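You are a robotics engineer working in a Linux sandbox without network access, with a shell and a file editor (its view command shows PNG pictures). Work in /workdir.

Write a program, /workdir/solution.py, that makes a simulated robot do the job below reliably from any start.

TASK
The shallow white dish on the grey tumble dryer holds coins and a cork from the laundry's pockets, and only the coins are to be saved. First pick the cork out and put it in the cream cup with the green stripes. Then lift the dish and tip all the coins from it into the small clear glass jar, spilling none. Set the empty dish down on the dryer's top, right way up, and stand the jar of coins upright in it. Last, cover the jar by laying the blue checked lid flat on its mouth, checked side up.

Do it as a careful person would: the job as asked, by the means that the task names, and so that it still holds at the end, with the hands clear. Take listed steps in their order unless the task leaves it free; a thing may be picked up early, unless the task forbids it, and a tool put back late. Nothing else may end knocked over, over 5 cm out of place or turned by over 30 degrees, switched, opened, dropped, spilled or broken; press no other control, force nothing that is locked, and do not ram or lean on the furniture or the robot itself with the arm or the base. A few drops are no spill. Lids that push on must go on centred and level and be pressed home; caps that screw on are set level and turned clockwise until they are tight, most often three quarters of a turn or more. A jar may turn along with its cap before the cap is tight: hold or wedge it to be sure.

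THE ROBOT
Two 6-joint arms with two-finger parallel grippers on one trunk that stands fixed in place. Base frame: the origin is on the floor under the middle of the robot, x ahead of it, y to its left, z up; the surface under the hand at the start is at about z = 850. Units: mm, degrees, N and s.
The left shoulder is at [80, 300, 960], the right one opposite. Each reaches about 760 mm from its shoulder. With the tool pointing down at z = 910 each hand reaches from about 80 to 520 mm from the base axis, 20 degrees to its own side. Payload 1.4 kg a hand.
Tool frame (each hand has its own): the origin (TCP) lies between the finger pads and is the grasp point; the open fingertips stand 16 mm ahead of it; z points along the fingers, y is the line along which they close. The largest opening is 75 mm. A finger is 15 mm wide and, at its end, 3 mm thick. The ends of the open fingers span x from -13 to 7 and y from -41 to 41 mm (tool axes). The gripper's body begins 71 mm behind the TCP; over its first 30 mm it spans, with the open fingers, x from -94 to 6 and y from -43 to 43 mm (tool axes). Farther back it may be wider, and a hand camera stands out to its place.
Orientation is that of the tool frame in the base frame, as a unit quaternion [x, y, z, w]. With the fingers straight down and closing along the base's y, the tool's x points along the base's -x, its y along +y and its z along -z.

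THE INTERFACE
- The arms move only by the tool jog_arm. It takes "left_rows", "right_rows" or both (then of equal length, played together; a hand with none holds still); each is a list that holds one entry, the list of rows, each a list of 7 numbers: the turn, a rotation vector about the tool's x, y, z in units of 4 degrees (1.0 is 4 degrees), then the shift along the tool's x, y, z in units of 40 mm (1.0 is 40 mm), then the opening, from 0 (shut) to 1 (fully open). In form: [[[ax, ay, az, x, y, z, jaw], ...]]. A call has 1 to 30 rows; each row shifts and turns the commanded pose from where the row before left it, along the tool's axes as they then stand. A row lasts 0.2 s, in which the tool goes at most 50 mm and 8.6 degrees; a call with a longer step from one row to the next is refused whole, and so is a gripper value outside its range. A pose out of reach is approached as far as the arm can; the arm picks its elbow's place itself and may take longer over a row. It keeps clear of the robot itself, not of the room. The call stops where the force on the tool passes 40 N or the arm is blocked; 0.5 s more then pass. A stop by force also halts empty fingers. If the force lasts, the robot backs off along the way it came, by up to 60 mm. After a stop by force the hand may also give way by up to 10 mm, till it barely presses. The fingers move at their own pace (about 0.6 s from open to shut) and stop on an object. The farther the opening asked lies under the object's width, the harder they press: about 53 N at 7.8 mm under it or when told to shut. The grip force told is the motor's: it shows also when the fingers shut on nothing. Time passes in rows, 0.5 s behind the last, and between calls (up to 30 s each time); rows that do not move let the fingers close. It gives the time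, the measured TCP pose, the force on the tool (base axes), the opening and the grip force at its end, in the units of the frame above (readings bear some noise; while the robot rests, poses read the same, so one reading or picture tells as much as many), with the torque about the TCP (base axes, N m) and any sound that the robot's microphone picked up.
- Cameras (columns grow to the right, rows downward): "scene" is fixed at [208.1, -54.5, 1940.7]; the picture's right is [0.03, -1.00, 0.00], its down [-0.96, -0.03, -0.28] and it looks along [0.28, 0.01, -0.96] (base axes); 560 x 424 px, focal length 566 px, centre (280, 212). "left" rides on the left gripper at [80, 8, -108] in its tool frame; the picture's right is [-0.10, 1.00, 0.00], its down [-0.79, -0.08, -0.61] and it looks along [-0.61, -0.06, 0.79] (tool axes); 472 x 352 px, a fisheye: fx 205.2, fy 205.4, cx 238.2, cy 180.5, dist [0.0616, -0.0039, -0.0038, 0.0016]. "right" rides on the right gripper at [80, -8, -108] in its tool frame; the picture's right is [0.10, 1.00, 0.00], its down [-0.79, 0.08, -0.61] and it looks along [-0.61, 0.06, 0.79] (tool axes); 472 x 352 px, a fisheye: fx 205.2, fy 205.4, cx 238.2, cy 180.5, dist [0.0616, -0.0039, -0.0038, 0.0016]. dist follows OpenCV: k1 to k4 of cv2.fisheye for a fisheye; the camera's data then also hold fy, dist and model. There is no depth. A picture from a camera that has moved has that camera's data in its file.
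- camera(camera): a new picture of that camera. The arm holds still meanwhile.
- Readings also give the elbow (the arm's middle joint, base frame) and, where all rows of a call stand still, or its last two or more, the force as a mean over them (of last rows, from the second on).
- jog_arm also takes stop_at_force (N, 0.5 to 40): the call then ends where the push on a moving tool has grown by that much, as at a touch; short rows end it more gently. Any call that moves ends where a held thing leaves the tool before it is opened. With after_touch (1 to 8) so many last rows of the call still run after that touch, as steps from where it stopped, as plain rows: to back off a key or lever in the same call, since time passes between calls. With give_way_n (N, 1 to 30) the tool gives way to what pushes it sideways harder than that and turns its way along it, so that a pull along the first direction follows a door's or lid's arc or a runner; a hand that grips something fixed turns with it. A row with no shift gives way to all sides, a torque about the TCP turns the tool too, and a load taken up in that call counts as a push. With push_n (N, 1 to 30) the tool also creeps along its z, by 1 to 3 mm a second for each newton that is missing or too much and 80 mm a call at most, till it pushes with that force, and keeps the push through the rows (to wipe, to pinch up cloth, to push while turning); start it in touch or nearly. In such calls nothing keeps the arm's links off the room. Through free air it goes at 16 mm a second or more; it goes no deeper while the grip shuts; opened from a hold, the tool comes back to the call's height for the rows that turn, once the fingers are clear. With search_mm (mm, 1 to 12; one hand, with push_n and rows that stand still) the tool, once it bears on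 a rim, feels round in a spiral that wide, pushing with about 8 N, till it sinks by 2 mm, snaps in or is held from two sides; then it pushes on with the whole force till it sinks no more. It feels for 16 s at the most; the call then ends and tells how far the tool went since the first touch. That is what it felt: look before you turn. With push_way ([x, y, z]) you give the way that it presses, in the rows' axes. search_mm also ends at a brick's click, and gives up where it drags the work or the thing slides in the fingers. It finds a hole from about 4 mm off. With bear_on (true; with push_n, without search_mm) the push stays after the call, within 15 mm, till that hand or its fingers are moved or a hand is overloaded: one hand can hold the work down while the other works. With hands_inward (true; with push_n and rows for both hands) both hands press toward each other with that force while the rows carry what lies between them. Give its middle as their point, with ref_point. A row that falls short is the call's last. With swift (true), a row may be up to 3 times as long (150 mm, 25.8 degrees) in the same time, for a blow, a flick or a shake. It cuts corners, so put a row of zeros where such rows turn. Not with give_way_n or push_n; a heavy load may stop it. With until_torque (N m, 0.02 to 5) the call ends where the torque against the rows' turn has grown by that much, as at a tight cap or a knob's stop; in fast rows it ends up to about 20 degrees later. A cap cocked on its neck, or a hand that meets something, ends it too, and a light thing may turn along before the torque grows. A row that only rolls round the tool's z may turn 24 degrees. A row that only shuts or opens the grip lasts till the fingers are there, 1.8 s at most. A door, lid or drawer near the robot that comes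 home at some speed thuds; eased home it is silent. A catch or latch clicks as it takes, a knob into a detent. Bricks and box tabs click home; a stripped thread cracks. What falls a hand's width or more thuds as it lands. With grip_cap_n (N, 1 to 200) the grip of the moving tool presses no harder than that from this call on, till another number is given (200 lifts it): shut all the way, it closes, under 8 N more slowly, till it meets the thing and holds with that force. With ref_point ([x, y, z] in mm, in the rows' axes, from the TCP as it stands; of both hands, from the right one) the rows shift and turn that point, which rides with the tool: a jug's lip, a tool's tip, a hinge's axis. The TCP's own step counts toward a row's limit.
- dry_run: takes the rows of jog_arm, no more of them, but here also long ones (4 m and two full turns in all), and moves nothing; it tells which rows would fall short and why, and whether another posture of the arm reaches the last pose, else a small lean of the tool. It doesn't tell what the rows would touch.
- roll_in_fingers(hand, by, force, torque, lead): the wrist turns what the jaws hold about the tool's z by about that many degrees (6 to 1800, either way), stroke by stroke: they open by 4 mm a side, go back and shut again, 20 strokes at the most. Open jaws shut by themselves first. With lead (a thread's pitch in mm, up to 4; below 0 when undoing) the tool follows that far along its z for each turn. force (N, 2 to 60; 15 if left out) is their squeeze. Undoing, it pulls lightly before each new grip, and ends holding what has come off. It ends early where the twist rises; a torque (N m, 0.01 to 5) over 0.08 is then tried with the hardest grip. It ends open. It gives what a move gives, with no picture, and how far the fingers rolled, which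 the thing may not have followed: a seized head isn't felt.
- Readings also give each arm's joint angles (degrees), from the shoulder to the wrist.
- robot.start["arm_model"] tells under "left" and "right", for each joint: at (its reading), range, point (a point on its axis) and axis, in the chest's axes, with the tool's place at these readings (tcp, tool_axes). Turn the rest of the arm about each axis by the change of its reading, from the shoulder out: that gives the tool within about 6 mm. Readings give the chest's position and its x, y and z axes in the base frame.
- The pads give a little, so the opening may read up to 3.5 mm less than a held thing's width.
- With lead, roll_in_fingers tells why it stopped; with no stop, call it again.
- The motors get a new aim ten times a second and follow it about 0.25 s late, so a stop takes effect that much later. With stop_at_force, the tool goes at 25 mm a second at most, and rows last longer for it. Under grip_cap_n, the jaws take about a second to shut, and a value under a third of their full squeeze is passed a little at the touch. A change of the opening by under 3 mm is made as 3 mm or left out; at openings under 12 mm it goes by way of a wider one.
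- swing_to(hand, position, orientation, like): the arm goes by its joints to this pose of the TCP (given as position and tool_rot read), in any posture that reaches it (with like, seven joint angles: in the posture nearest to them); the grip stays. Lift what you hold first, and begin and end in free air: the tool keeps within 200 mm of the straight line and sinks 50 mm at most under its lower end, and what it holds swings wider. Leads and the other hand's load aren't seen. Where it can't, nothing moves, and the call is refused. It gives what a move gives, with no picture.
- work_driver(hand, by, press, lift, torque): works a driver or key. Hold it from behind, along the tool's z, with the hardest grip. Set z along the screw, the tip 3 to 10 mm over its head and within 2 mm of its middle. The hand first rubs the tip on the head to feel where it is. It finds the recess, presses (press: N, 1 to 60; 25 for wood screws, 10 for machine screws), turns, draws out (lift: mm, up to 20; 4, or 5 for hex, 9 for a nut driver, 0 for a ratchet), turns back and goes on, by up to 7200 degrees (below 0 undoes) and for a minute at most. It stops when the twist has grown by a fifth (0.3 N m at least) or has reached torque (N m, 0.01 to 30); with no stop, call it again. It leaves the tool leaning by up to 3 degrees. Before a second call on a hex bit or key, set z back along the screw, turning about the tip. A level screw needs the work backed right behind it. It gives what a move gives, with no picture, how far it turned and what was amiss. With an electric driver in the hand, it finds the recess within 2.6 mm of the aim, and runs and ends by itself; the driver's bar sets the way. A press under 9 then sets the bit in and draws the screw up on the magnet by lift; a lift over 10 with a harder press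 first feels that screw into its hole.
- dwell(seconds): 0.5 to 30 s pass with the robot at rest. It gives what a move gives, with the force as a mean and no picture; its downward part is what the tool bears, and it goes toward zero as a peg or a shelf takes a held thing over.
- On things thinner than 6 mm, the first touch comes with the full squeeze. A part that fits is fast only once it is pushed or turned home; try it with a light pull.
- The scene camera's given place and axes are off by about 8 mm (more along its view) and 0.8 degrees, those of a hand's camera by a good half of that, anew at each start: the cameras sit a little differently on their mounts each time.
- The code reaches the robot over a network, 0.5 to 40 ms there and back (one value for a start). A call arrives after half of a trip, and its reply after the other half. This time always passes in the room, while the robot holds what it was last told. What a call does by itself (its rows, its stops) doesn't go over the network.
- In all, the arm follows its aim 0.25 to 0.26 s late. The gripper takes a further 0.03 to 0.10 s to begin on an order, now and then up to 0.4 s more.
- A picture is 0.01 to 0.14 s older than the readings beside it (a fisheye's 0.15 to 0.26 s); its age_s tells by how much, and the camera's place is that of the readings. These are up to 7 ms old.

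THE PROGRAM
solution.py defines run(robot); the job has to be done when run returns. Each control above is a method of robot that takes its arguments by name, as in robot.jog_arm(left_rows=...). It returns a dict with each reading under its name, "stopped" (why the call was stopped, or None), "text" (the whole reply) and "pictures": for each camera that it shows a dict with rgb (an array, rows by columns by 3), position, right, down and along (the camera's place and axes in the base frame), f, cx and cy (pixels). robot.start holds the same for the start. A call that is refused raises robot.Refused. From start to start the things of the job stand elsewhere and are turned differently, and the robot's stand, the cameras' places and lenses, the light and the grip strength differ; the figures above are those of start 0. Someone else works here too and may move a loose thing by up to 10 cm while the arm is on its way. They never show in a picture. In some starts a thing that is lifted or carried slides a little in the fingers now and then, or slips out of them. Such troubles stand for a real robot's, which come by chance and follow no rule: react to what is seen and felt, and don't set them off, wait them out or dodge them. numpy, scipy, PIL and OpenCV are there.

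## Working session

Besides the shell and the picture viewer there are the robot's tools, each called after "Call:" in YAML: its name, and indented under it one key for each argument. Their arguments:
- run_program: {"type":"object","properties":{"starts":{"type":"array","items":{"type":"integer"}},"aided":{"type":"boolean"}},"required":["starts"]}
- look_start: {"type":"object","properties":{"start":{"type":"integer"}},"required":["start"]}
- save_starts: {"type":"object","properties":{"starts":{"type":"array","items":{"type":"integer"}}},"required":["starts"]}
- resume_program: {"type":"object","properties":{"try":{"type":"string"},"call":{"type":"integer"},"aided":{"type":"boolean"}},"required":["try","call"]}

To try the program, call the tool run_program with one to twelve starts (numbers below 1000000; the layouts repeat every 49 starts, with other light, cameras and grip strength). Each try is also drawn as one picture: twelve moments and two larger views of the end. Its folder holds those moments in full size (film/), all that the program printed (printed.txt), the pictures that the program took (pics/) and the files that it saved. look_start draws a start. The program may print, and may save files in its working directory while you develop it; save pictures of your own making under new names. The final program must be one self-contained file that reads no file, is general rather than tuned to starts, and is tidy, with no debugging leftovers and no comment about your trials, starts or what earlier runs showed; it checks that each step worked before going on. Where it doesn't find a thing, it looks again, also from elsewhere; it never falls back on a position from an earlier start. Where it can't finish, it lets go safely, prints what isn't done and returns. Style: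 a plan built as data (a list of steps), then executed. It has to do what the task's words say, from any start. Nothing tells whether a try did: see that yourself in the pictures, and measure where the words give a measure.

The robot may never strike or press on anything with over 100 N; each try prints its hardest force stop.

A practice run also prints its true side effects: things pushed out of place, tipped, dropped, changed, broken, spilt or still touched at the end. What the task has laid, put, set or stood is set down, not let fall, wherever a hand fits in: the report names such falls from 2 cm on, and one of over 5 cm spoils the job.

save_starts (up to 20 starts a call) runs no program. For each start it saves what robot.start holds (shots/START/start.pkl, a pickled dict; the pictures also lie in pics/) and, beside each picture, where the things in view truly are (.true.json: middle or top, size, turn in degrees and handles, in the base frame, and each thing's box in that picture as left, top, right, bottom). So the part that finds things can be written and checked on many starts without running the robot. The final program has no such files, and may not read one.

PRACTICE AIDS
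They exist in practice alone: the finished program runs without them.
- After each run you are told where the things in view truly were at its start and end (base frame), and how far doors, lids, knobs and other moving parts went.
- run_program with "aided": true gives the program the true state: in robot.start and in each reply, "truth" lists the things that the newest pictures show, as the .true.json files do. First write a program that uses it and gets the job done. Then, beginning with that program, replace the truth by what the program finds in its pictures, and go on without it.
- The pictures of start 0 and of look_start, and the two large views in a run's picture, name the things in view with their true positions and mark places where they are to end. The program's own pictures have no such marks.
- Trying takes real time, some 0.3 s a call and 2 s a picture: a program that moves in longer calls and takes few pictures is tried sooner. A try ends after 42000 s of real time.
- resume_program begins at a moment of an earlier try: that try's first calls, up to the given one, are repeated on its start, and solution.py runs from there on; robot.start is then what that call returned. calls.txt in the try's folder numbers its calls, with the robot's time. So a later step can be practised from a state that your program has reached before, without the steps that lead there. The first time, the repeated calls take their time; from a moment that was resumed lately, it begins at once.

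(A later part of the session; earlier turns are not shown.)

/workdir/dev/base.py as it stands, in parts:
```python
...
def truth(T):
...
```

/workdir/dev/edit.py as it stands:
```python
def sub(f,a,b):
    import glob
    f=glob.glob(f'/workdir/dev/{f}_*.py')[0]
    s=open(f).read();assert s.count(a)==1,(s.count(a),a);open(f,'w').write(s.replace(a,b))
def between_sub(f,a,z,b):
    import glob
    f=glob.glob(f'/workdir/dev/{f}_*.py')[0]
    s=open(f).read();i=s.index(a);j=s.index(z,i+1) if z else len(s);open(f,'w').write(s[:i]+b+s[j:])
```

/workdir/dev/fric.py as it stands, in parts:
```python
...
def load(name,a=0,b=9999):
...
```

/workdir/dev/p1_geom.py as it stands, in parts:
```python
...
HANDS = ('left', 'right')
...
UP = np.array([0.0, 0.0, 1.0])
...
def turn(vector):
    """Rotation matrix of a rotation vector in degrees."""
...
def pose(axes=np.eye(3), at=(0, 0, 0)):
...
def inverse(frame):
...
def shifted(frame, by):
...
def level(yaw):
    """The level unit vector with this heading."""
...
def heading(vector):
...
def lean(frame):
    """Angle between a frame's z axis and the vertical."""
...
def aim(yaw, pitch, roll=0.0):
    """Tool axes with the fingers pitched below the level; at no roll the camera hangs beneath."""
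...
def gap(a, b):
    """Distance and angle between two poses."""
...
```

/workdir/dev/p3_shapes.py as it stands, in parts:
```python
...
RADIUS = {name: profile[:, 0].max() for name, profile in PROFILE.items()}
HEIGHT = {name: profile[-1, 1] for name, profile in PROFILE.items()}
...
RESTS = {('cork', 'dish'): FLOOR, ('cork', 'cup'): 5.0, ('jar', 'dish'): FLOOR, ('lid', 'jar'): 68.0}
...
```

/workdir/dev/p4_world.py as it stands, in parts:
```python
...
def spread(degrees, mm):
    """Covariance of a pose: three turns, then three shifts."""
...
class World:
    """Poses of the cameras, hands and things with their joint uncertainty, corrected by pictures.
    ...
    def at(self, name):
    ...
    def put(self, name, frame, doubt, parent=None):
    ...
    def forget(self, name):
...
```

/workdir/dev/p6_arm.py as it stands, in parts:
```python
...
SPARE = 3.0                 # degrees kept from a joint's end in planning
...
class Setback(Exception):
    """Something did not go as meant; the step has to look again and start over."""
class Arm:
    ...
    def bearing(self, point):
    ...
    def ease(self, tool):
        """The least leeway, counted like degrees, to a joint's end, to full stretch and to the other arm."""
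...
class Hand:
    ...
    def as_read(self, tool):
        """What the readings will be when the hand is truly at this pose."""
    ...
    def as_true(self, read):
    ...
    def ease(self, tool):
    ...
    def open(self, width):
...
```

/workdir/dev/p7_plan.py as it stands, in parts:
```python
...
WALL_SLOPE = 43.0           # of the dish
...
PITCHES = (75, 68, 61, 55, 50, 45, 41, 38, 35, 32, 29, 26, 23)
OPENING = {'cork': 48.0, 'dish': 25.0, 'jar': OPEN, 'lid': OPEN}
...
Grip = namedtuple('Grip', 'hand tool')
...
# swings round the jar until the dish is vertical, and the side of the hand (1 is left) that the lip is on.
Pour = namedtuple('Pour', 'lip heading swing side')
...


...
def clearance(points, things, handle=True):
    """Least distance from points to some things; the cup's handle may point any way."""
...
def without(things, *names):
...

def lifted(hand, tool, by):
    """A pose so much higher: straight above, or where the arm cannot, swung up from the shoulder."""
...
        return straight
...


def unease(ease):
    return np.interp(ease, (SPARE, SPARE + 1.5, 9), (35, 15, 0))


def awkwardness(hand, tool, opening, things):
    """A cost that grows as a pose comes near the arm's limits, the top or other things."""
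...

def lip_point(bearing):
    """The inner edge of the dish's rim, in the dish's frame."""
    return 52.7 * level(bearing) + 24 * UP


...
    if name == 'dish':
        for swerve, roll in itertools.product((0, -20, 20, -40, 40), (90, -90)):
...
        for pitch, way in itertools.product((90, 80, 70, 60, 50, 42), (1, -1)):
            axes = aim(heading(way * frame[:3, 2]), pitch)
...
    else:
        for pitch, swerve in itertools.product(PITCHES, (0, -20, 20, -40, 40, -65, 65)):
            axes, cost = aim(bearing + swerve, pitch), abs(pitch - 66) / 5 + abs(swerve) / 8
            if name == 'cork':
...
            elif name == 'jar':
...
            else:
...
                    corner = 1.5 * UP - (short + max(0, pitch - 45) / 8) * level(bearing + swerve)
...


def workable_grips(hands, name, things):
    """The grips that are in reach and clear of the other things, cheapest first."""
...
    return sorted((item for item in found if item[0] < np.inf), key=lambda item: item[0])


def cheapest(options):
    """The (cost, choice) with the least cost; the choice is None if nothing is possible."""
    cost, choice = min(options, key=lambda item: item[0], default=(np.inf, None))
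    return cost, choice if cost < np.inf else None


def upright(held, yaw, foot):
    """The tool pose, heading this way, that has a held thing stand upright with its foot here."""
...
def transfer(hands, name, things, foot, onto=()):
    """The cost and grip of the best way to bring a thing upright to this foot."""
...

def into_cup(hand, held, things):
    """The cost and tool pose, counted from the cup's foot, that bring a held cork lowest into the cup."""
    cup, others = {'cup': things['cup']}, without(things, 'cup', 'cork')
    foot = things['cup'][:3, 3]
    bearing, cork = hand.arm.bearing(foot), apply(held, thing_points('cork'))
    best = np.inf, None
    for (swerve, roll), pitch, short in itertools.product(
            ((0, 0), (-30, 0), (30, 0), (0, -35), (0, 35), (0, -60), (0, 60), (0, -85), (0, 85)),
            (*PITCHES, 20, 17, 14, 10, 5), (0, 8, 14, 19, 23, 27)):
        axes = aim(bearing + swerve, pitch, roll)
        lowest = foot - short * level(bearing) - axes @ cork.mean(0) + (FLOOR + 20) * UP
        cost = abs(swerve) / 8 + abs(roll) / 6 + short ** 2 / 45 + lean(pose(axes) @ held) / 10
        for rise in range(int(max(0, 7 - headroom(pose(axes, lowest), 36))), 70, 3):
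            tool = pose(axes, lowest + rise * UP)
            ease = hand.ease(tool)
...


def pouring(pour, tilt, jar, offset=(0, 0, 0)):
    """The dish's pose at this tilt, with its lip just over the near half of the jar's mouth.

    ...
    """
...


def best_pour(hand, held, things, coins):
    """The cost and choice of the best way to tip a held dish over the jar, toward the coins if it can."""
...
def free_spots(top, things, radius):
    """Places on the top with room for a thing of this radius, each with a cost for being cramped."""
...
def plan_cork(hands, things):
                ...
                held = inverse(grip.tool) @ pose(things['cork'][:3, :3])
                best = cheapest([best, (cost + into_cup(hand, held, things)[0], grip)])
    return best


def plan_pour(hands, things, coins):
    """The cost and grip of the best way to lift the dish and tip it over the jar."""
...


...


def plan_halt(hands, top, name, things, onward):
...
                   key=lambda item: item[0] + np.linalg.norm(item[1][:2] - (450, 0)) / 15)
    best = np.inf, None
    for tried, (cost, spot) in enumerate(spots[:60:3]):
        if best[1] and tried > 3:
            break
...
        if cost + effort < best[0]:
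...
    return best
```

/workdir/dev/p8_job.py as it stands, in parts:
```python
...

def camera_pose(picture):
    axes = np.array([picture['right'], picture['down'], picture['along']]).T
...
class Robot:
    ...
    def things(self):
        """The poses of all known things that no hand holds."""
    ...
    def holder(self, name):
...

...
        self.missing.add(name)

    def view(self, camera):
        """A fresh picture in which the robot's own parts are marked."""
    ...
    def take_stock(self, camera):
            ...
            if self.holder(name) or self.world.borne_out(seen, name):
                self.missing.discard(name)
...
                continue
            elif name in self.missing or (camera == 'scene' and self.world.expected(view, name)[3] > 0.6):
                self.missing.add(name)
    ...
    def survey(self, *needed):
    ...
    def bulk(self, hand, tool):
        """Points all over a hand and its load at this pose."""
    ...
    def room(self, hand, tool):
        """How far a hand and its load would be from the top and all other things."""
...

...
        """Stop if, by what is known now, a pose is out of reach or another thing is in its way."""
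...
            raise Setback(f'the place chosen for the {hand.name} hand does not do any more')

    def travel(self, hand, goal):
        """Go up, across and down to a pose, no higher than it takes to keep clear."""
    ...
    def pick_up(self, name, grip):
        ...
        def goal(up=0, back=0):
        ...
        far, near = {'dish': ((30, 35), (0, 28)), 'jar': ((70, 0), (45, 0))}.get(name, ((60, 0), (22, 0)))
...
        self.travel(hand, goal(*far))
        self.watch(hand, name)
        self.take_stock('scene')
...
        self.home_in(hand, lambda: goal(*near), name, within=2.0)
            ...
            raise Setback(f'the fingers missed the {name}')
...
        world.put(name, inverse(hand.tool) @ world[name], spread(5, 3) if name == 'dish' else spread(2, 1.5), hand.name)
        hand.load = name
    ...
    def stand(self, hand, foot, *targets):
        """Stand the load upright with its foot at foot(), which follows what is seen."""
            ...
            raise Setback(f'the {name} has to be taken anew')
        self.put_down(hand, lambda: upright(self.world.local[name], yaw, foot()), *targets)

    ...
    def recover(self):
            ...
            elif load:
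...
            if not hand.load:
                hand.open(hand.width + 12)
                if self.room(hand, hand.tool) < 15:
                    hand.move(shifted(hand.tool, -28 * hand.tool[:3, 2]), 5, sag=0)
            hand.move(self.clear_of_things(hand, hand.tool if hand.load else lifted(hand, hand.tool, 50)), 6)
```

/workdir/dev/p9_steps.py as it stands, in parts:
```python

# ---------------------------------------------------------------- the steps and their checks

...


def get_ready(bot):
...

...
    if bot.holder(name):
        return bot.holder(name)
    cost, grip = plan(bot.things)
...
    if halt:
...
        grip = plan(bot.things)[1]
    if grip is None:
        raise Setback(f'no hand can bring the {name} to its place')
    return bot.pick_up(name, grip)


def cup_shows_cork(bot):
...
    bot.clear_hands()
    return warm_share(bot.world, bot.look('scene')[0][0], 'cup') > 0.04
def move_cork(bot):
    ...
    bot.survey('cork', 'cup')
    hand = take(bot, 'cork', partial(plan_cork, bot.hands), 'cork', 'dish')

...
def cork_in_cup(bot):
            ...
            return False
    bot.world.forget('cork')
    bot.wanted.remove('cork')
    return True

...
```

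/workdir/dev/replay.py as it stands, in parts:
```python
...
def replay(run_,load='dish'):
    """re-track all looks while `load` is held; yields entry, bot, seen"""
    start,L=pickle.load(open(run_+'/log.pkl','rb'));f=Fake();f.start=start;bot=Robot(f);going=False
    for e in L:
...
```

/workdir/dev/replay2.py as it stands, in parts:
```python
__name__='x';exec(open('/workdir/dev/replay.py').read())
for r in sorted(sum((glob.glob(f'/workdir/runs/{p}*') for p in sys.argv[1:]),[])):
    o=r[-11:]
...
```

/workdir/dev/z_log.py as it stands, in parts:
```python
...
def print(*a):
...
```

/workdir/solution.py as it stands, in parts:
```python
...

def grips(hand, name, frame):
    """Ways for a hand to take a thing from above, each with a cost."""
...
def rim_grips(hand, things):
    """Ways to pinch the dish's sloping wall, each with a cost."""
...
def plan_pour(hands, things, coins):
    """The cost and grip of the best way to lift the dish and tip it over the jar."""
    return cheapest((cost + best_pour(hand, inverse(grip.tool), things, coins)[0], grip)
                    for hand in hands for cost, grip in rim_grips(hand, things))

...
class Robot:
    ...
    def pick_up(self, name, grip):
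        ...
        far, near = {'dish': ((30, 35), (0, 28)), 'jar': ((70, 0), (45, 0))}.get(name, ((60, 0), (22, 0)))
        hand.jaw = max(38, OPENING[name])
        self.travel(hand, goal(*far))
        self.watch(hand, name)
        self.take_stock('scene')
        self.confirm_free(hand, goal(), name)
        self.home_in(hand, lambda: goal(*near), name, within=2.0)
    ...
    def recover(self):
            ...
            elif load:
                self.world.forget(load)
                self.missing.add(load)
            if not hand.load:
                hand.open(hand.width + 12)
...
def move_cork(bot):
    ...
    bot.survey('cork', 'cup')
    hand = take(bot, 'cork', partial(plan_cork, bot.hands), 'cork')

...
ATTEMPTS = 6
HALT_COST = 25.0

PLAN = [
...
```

View /tmp/m.png

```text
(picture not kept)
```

```bash
cd /workdir && cat > /tmp/e.py <<'E'
exec(open('/workdir/dev/edit.py').read())
between_sub('p7','def lifted(','def unease(','''def lifted(hand, tool, by):
    """A pose so much higher: straight above, or where the arm cannot, swung up from the shoulder."""
    straight, read = shifted(tool, by * UP), hand.as_read(tool)
    if hand.ease(straight) >= min(SPARE + 1.5, hand.ease(tool)):
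        return straight
    joints = hand.arm.joints(read)
    swing = np.degrees(by / (np.linalg.norm((tool[:3, 3] - hand.arm.base)[:2]) - hand.arm.shoulder_out))
    return hand.as_true(hand.arm.tool(joints - (0, swing, 0, 0, 0, 0)) @ inverse(hand.arm.tool(joints)) @ read)


''')
between_sub('p7','def grips(hand','def workable_grips(','''def lip_point(bearing):
    """The inner edge of the dish's rim, in the dish's frame."""
    return 52.7 * level(bearing) + 24 * UP


def grips(name, frame, bearing):
    """Tool poses, counted from its foot, for taking a thing that lies at this bearing, each with a cost."""
    if name == 'dish':
        for swerve, roll in itertools.product((0, -20, 20, -40, 40), (90, -90)):
            axes = aim(bearing + swerve, WALL_SLOPE, roll)
            yield abs(swerve) / 10, pose(axes, lip_point(bearing + swerve + 180) - axes @ (-2, 0, -2))
    elif lean(frame) > 45:
        for pitch, way in itertools.product((90, 80, 70, 60, 50, 42), (1, -1)):
            axes = aim(heading(way * frame[:3, 2]), pitch)
            yield abs(pitch - 65) / 10, pose(axes, frame[:3, 2] * (HEIGHT[name] / 2 - 6 * way) - axes @ (2, 0, 9))
    else:
        for pitch, swerve in itertools.product(PITCHES, (0, -20, 20, -40, 40, -65, 65)):
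            axes, cost = aim(bearing + swerve, pitch), abs(pitch - 66) / 5 + abs(swerve) / 8
            if name == 'cork':
                yield cost, pose(axes, 29 * UP - axes @ (-1, 0, 7))
            elif name == 'jar':
                yield cost, pose(axes, 44 * UP - axes @ (-3, 0, 1))
            else:
                for short, dearer in ((0, 0), (4, 6), (8, 12), (12, 30), (16, 55)):
                    corner = 1.5 * UP - (short + max(0, pitch - 45) / 8) * level(bearing + swerve)
                    yield cost + dearer, pose(axes, corner - axes @ (7, 0, 16))


''')
between_sub('p7','def workable_grips(','def cheapest(','''def workable_grips(hands, name, things):
    """The grips that are in reach and clear of the other things, cheapest first."""
    foot, others = things[name][:3, 3], without(things, name)
    found = [(cost + awkwardness(hand, shifted(tool, foot), OPENING[name], others), Grip(hand, tool))
             for hand in hands for cost, tool in grips(name, things[name], hand.arm.bearing(foot))]
    return sorted((item for item in found if item[0] < np.inf), key=lambda item: item[0])


''')
s=open('/workdir/dev/p7_plan.py').read()
i=s.rindex('def lip_point(');j=s.index('def pouring(')
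open('/workdir/dev/p7_plan.py','w').write(s[:i]+s[j:])
sub('p7','''    return cheapest((cost + best_pour(hand, inverse(grip.tool), things, coins)[0], grip)
                    for hand in hands for cost, grip in rim_grips(hand, things))''','''    return cheapest((cost + best_pour(grip.hand, inverse(grip.tool), things, coins)[0], grip)
                    for cost, grip in workable_grips(hands, 'dish', things))''')
between_sub('p7','def plan_halt(',None,'''def riders(things, name):
    """The things that rest in or on this one."""
    return [thing for thing, base in RESTS if base == name and thing in things
            and gap(things[thing], shifted(things[name], RESTS[thing, base] * UP))[0] < RADIUS[name]]


def plan_halt(hands, top, name, things, onward):
    """The cost and choice of first standing a thing where the hands can better go on with it."""
    moved = [name, *riders(things, name)]
    spots = sorted(free_spots(top, without(things, *moved), RADIUS[name]),
                   key=lambda item: item[0] + np.linalg.norm(item[1][:2] - (450, 0)) / 15)
    best = np.inf, None
    for tried, (cost, spot) in enumerate(spots[:60:3]):
        if best[1] and tried > 3:
            break
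        effort, grip = transfer(hands, name, things, spot, moved)
        if cost + effort < best[0]:
            after = {each: pose(at=things[each][:3, 3] + spot - things[name][:3, 3]) for each in moved}
            best = cheapest([best, (cost + effort + onward({**things, **after})[0], Halt(name, grip, spot))])
    return best
''')
sub('p7',"Pour = namedtuple('Pour', 'lip heading swing side')\n","Pour = namedtuple('Pour', 'lip heading swing side')\n# A thing to be stood elsewhere on the way, the grip for it and the place.\nHalt = namedtuple('Halt', 'name grip spot')\n")
between_sub('p9','def take(','def cup_shows_cork(','''def take(bot, name, plan, *movable):
    """Pick a thing up by the grip that plan(things) gives; if none is good, first shift a movable thing."""
    if bot.holder(name):
        return bot.holder(name)
    cost, grip = plan(bot.things)
    best = cost, None
    for other in movable:
        if best[0] > HALT_COST[other] + 35:
            detour, halt = plan_halt(bot.hands, bot.top, other, bot.things, plan)
            best = cheapest([best, (detour + HALT_COST[other], halt)])
    halt = best[1]
    if halt:
        bot.stand(bot.pick_up(halt.name, halt.grip), lambda: halt.spot)
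        bot.survey(halt.name, name)
        grip = plan(bot.things)[1]
    if grip is None:
        raise Setback(f'no hand can bring the {name} to its place')
    return bot.pick_up(name, grip)


''')
sub('p9',"partial(plan_cork, bot.hands), 'cork')","partial(plan_cork, bot.hands), 'cork', 'dish')")
sub('p9',"HALT_COST = 25.0\n","")
sub('p9',"# ---------------------------------------------------------------- the steps and their checks\n","# ---------------------------------------------------------------- the steps and their checks\n\nHALT_COST = {'cork': 25, 'jar': 25, 'lid': 25, 'dish': 45}\n\n")
between_sub('p8','    def confirm_free(','    def travel(','''    def confirm_free(self, hand, tool, *besides, ease=-1.0):
        """Stop if, by what is known now, a pose is out of reach or another thing is in its way."""
        if hand.ease(tool) < ease or clearance(self.bulk(hand, tool), without(self.things, *besides), False) < 0:
            raise Setback(f'the place chosen for the {hand.name} hand does not do any more')

''')
sub('p8','''        hand.jaw = max(38, OPENING[name])
''','''        hand.jaw, planned_ease = max(38, OPENING[name]), hand.ease(goal())
''')
sub('p8',"self.confirm_free(hand, goal(), name)","self.confirm_free(hand, goal(), name, ease=min(planned_ease - 2.5, SPARE))")
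sub('p8','''        world.put(name, inverse(hand.tool) @ world[name], spread(5, 3)''','''        for rider in riders(self.things, name):
            self.lose(rider)
        world.put(name, inverse(hand.tool) @ world[name], spread(5, 3)''')
sub('p8','''    def view(self, camera):''','''    def lose(self, name):
        self.world.forget(name)
        self.missing.add(name)

    def view(self, camera):''')
sub('p8','''                self.world.forget(load)
                self.missing.add(load)
''','''                self.lose(load)
''')
sub('p9','''    bot.world.forget('cork')
    bot.missing.add('cork')
''','''    bot.lose('cork')
''')
sub('p8','''                self.missing.discard(name)
            elif name in self.missing or''','''                self.missing.discard(name)
            elif name == 'cork' and self.holder('dish'):
                continue
            elif name in self.missing or''')
E
python3 /tmp/e.py && grep -n "rim_grips" -r dev; cat dev/t_plan.py; cat build.sh
```

```text
dev/t_lid.py:10:print([(d,len(list(rim_grips(H[0],{'dish':pose(at=(60+d,300,850))})))) for d in range(700,790,10)])
exec(open('/workdir/dev/base.py').read())
class Rb: pass
def pit(T): return int(round(np.degrees(np.arcsin(-T[2,2]))))
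def cork(H,th):
    c,g=plan_cork(H,th)
    if not g: return c,'NONE'
    tool=into_cup(g.hand,inverse(g.tool),th)[1];pts=apply(tool@inverse(g.tool),thing_points('cork'))
    return c,f'{g.hand.name[0]} {c:.0f} p{pit(g.tool)}>{pit(tool)} r{tool[2,1]:.1f} fall {pts[:,2].min()-5:.0f}/{pts[:,2].mean()-25:.0f} off {np.linalg.norm(pts.mean(0)[:2]):.0f}'
for s in map(int,sys.argv[1:]) if sys.argv[1:] else range(30):
    r=Rb();r.start=pickle.load(open(f'shots/{s}/start.pkl','rb'));TT=json.load(open(f'shots/{s}/pics/000_scene.true.json'))['things']
    th={n:pose(at=c) for n,c in truth(TT).items()};W=World();H=[Hand(h,r,W) for h in HANDS];t=time.time()
    c=np.array([x for x in TT if 'top' in x][0]['top'][:2]);top=np.array([c-(275,290),c+(275,290)])
    c,o=cork(H,th);o=f'{s} cork '+o
    if c>50:
        c2,h=plan_halt(H,top,'cork',th,partial(plan_cork,H));o+=f' HALT {c2:.0f} '
        if h: o+=f'{h[0].hand.name[0]} {h[1][:2].round()} '+cork(H,{**th,'cork':pose(at=h[1])})[1]
    th=without(th,'cork');o+=f' ({time.time()-t:.1f})'
    co=np.array([5,-15,0]);c,g=plan_pour(H,th,co)
    if g:
        p=best_pour(g.hand,inverse(g.tool),th,co)[1];o+=f' | pour {g.hand.name[0]} {c:.0f} lip {p.lip-heading(g.tool[:3,2]):.0f} ({p.lip:.0f}) head {p.heading:.0f}'
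    else: o+=' | pour NONE'
    print(o,round(time.time()-t,1),flush=True)
#!/bin/bash
cd /workdir; cat dev/p[0-9]_*.py > solution.py
if [ "$1" != final ]; then cat dev/z_log.py $1 >> solution.py; fi
python3 -c "import solution" 
```

```bash
cd /workdir && cat > /tmp/e.py <<'E'
exec(open('/workdir/dev/edit.py').read())
sub('p7','def into_cup(hand, held, things):','def into_cup(hand, held, things, bound=np.inf):')
sub('p7','''    best = np.inf, None
    for (swerve, roll), pitch, short in''','''    best = bound, None
    for (swerve, roll), pitch, short in''')
sub('p7','''        for rise in range(int(max(0, 7 - headroom''','''        if cost > best[0]:
            continue
        for rise in range(int(max(0, 7 - headroom''')
sub('p7','''                best = cheapest([best, (cost + into_cup(hand, held, things)[0], grip)])''','''                effort, tool = into_cup(hand, held, things, best[0] - cost)
                best = best if tool is None else (cost + effort, grip)''')
sub('p8','''                if self.room(hand, hand.tool) < 15:
''','''                if self.room(hand, hand.tool) < 15 and abs(hand.tool[2, 1]) > 0.5:
''')
E
python3 /tmp/e.py; cat > dev/ends.py <<'E'
exec(open('/workdir/dev/base.py').read())
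np.set_printoptions(suppress=True,linewidth=200)
for r in sorted(x for p in sys.argv[1:] for x in glob.glob(f'/workdir/runs/{p}*')):
    start,L=pickle.load(open(r+'/log.pkl','rb'));o=r[14:]
    K=[e for e in L if e['kind']=='look' and e['truth']]
    if not K: continue
    for name,onto in(('jar','dish'),('lid','jar')):
        H=[e for e in K if name in e['loads']]
        if not H: continue
        h=HANDS[H[-1]['loads'].index(name)];R=turn([0,0,heading(H[-1]['after']['local'][h][:3,2])])
        o+=f' | {name}'
        last={}
        for e in K:
            last.update(truth(e['truth']))
            if any(e is x for x in (H[-1],)):
                w=World();w.__dict__.update(e['after'])
                o+=f" est {((w.at(name)-w.at(onto))@R).round()} true {((last[name]-last[onto])@R).round()}"
        o+=f" end {((last[name]-last[onto])@R).round()} p{np.degrees(np.arcsin(-H[-1]['after']['local'][h][2,2])):.0f}"
    print(o.replace('.',''))
E
python3 dev/ends.py 016 018 020
```

```text
016_start0 | jar est [ 0  0 16] true [-0 -1 16] end [1 1 8] p69 | lid est [ 0 -1 77] true [-1 -2 77] end [-2 -2 68] p67
016_start2 | jar est [-1  1 19] true [-5 -0 18] end [-2 -1  8] p43 | lid est [-2 -2 70] true [-2 -2 71] end [ 0 -1 68] p41
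016_start26 | jar est [ 0 -1 11] true [ 1 -1 10] end [ 1 -1  8] p63 | lid est [ 0  1 76] true [-2  1 78] end [-2  1 68] p60
016_start3 | jar est [ 1  1 14] true [-1  1 16] end [-3  1  8] p69 | lid est [-0 -1 75] true [-2 -1 75] end [ 1  0 68] p60
016_start5 | jar est [ 1 -1 22] true [-2 -1 22] end [-3 -1  8] p50 | lid est [ 0 -1 76] true [-3 -0 77] end [-3 -0 68] p45
016_start7 | jar est [-0  0 12] true [-1 -0 14] end [-3  1  8] p70 | lid est [ 0  1 71] true [-1  1 71] end [ 1  0 68] p72
018_start10 | jar est [-1  0 15] true [-1  0 16] end [0 0 8] p69 | lid est [-1 -0 76] true [-2 -0 76] end [-1  0 68] p67
018_start11 | jar est [-2  0 16] true [-4  0 15] end [-1 -0  8] p49 | lid est [-0  0 83] true [-2  1 83] end [-1 -1 68] p49
018_start12
018_start13 | jar est [ 1  0 15] true [ 0  0 16] end [-1  1  8] p69 | lid est [ 0 -0 72] true [-4 -1 73] end [-4 -1 68] p54
018_start8 | jar est [-0  1 18] true [-4  1 17] end [-2  2  8] p65 | lid est [ 1  1 74] true [-1  2 75] end [-2  1 68] p60
018_start9 | jar est [-0  1 17] true [-2  1 19] end [-0  1  8] p47 | lid est [-0  0 75] true [-3  1 76] end [-3  1 68] p61
020_start12 | jar est [ 0 -1 14] true [-0 -1 15] end [-1 -1  8] p71 | lid est [-2  0 70] true [-2 -1 71] end [ 1 -1 68] p68
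020_start14 | jar est [-0  1 13] true [-0  1 14] end [0 0 8] p64 | lid est [ 0 -1 74] true [-3 -1 75] end [-3 -1 68] p60
020_start15 | jar est [ 2 -1 13] true [ 2 -0 15] end [-0 -2  8] p69 | lid est [ 0 -1 70] true [-4 -1 72] end [-5 -1 68] p50
020_start16 | jar est [ 1 -0 15] true [ 2  0 13] end [ 1 -2  8] p57 | lid est [ 1  0 73] true [ 0 -1 73] end [ 0  0 68] p34
020_start17 | jar est [ 1 -1 17] true [ 1 -1 17] end [ 1 -1  8] p68 | lid est [ 2 -1 80] true [-3 -0 82] end [-5  0 68] p45
020_start18 | jar est [ 2 -2 14] true [ 1 -1 19] end [-3 -1  8] p60 | lid est [ 0  1 76] true [-1  1 77] end [-1  1 68] p67
020_start23
```

```bash
cd /workdir && cat > /tmp/e.py <<'E'
exec(open('/workdir/dev/edit.py').read())
sub('p8',"upright(self.world.local[name], yaw, foot()), *targets)","upright(self.world.local[name], yaw, foot() + BLUR_DEPTH * level(yaw)), *targets)")
sub('p8',"def camera_pose(picture):","BLUR_DEPTH = 2.0            # blur makes a held thing look smaller, and so this much further off\n\n\ndef camera_pose(picture):")
E
python3 /tmp/e.py; ./build.sh
```

```text
(no output)
```

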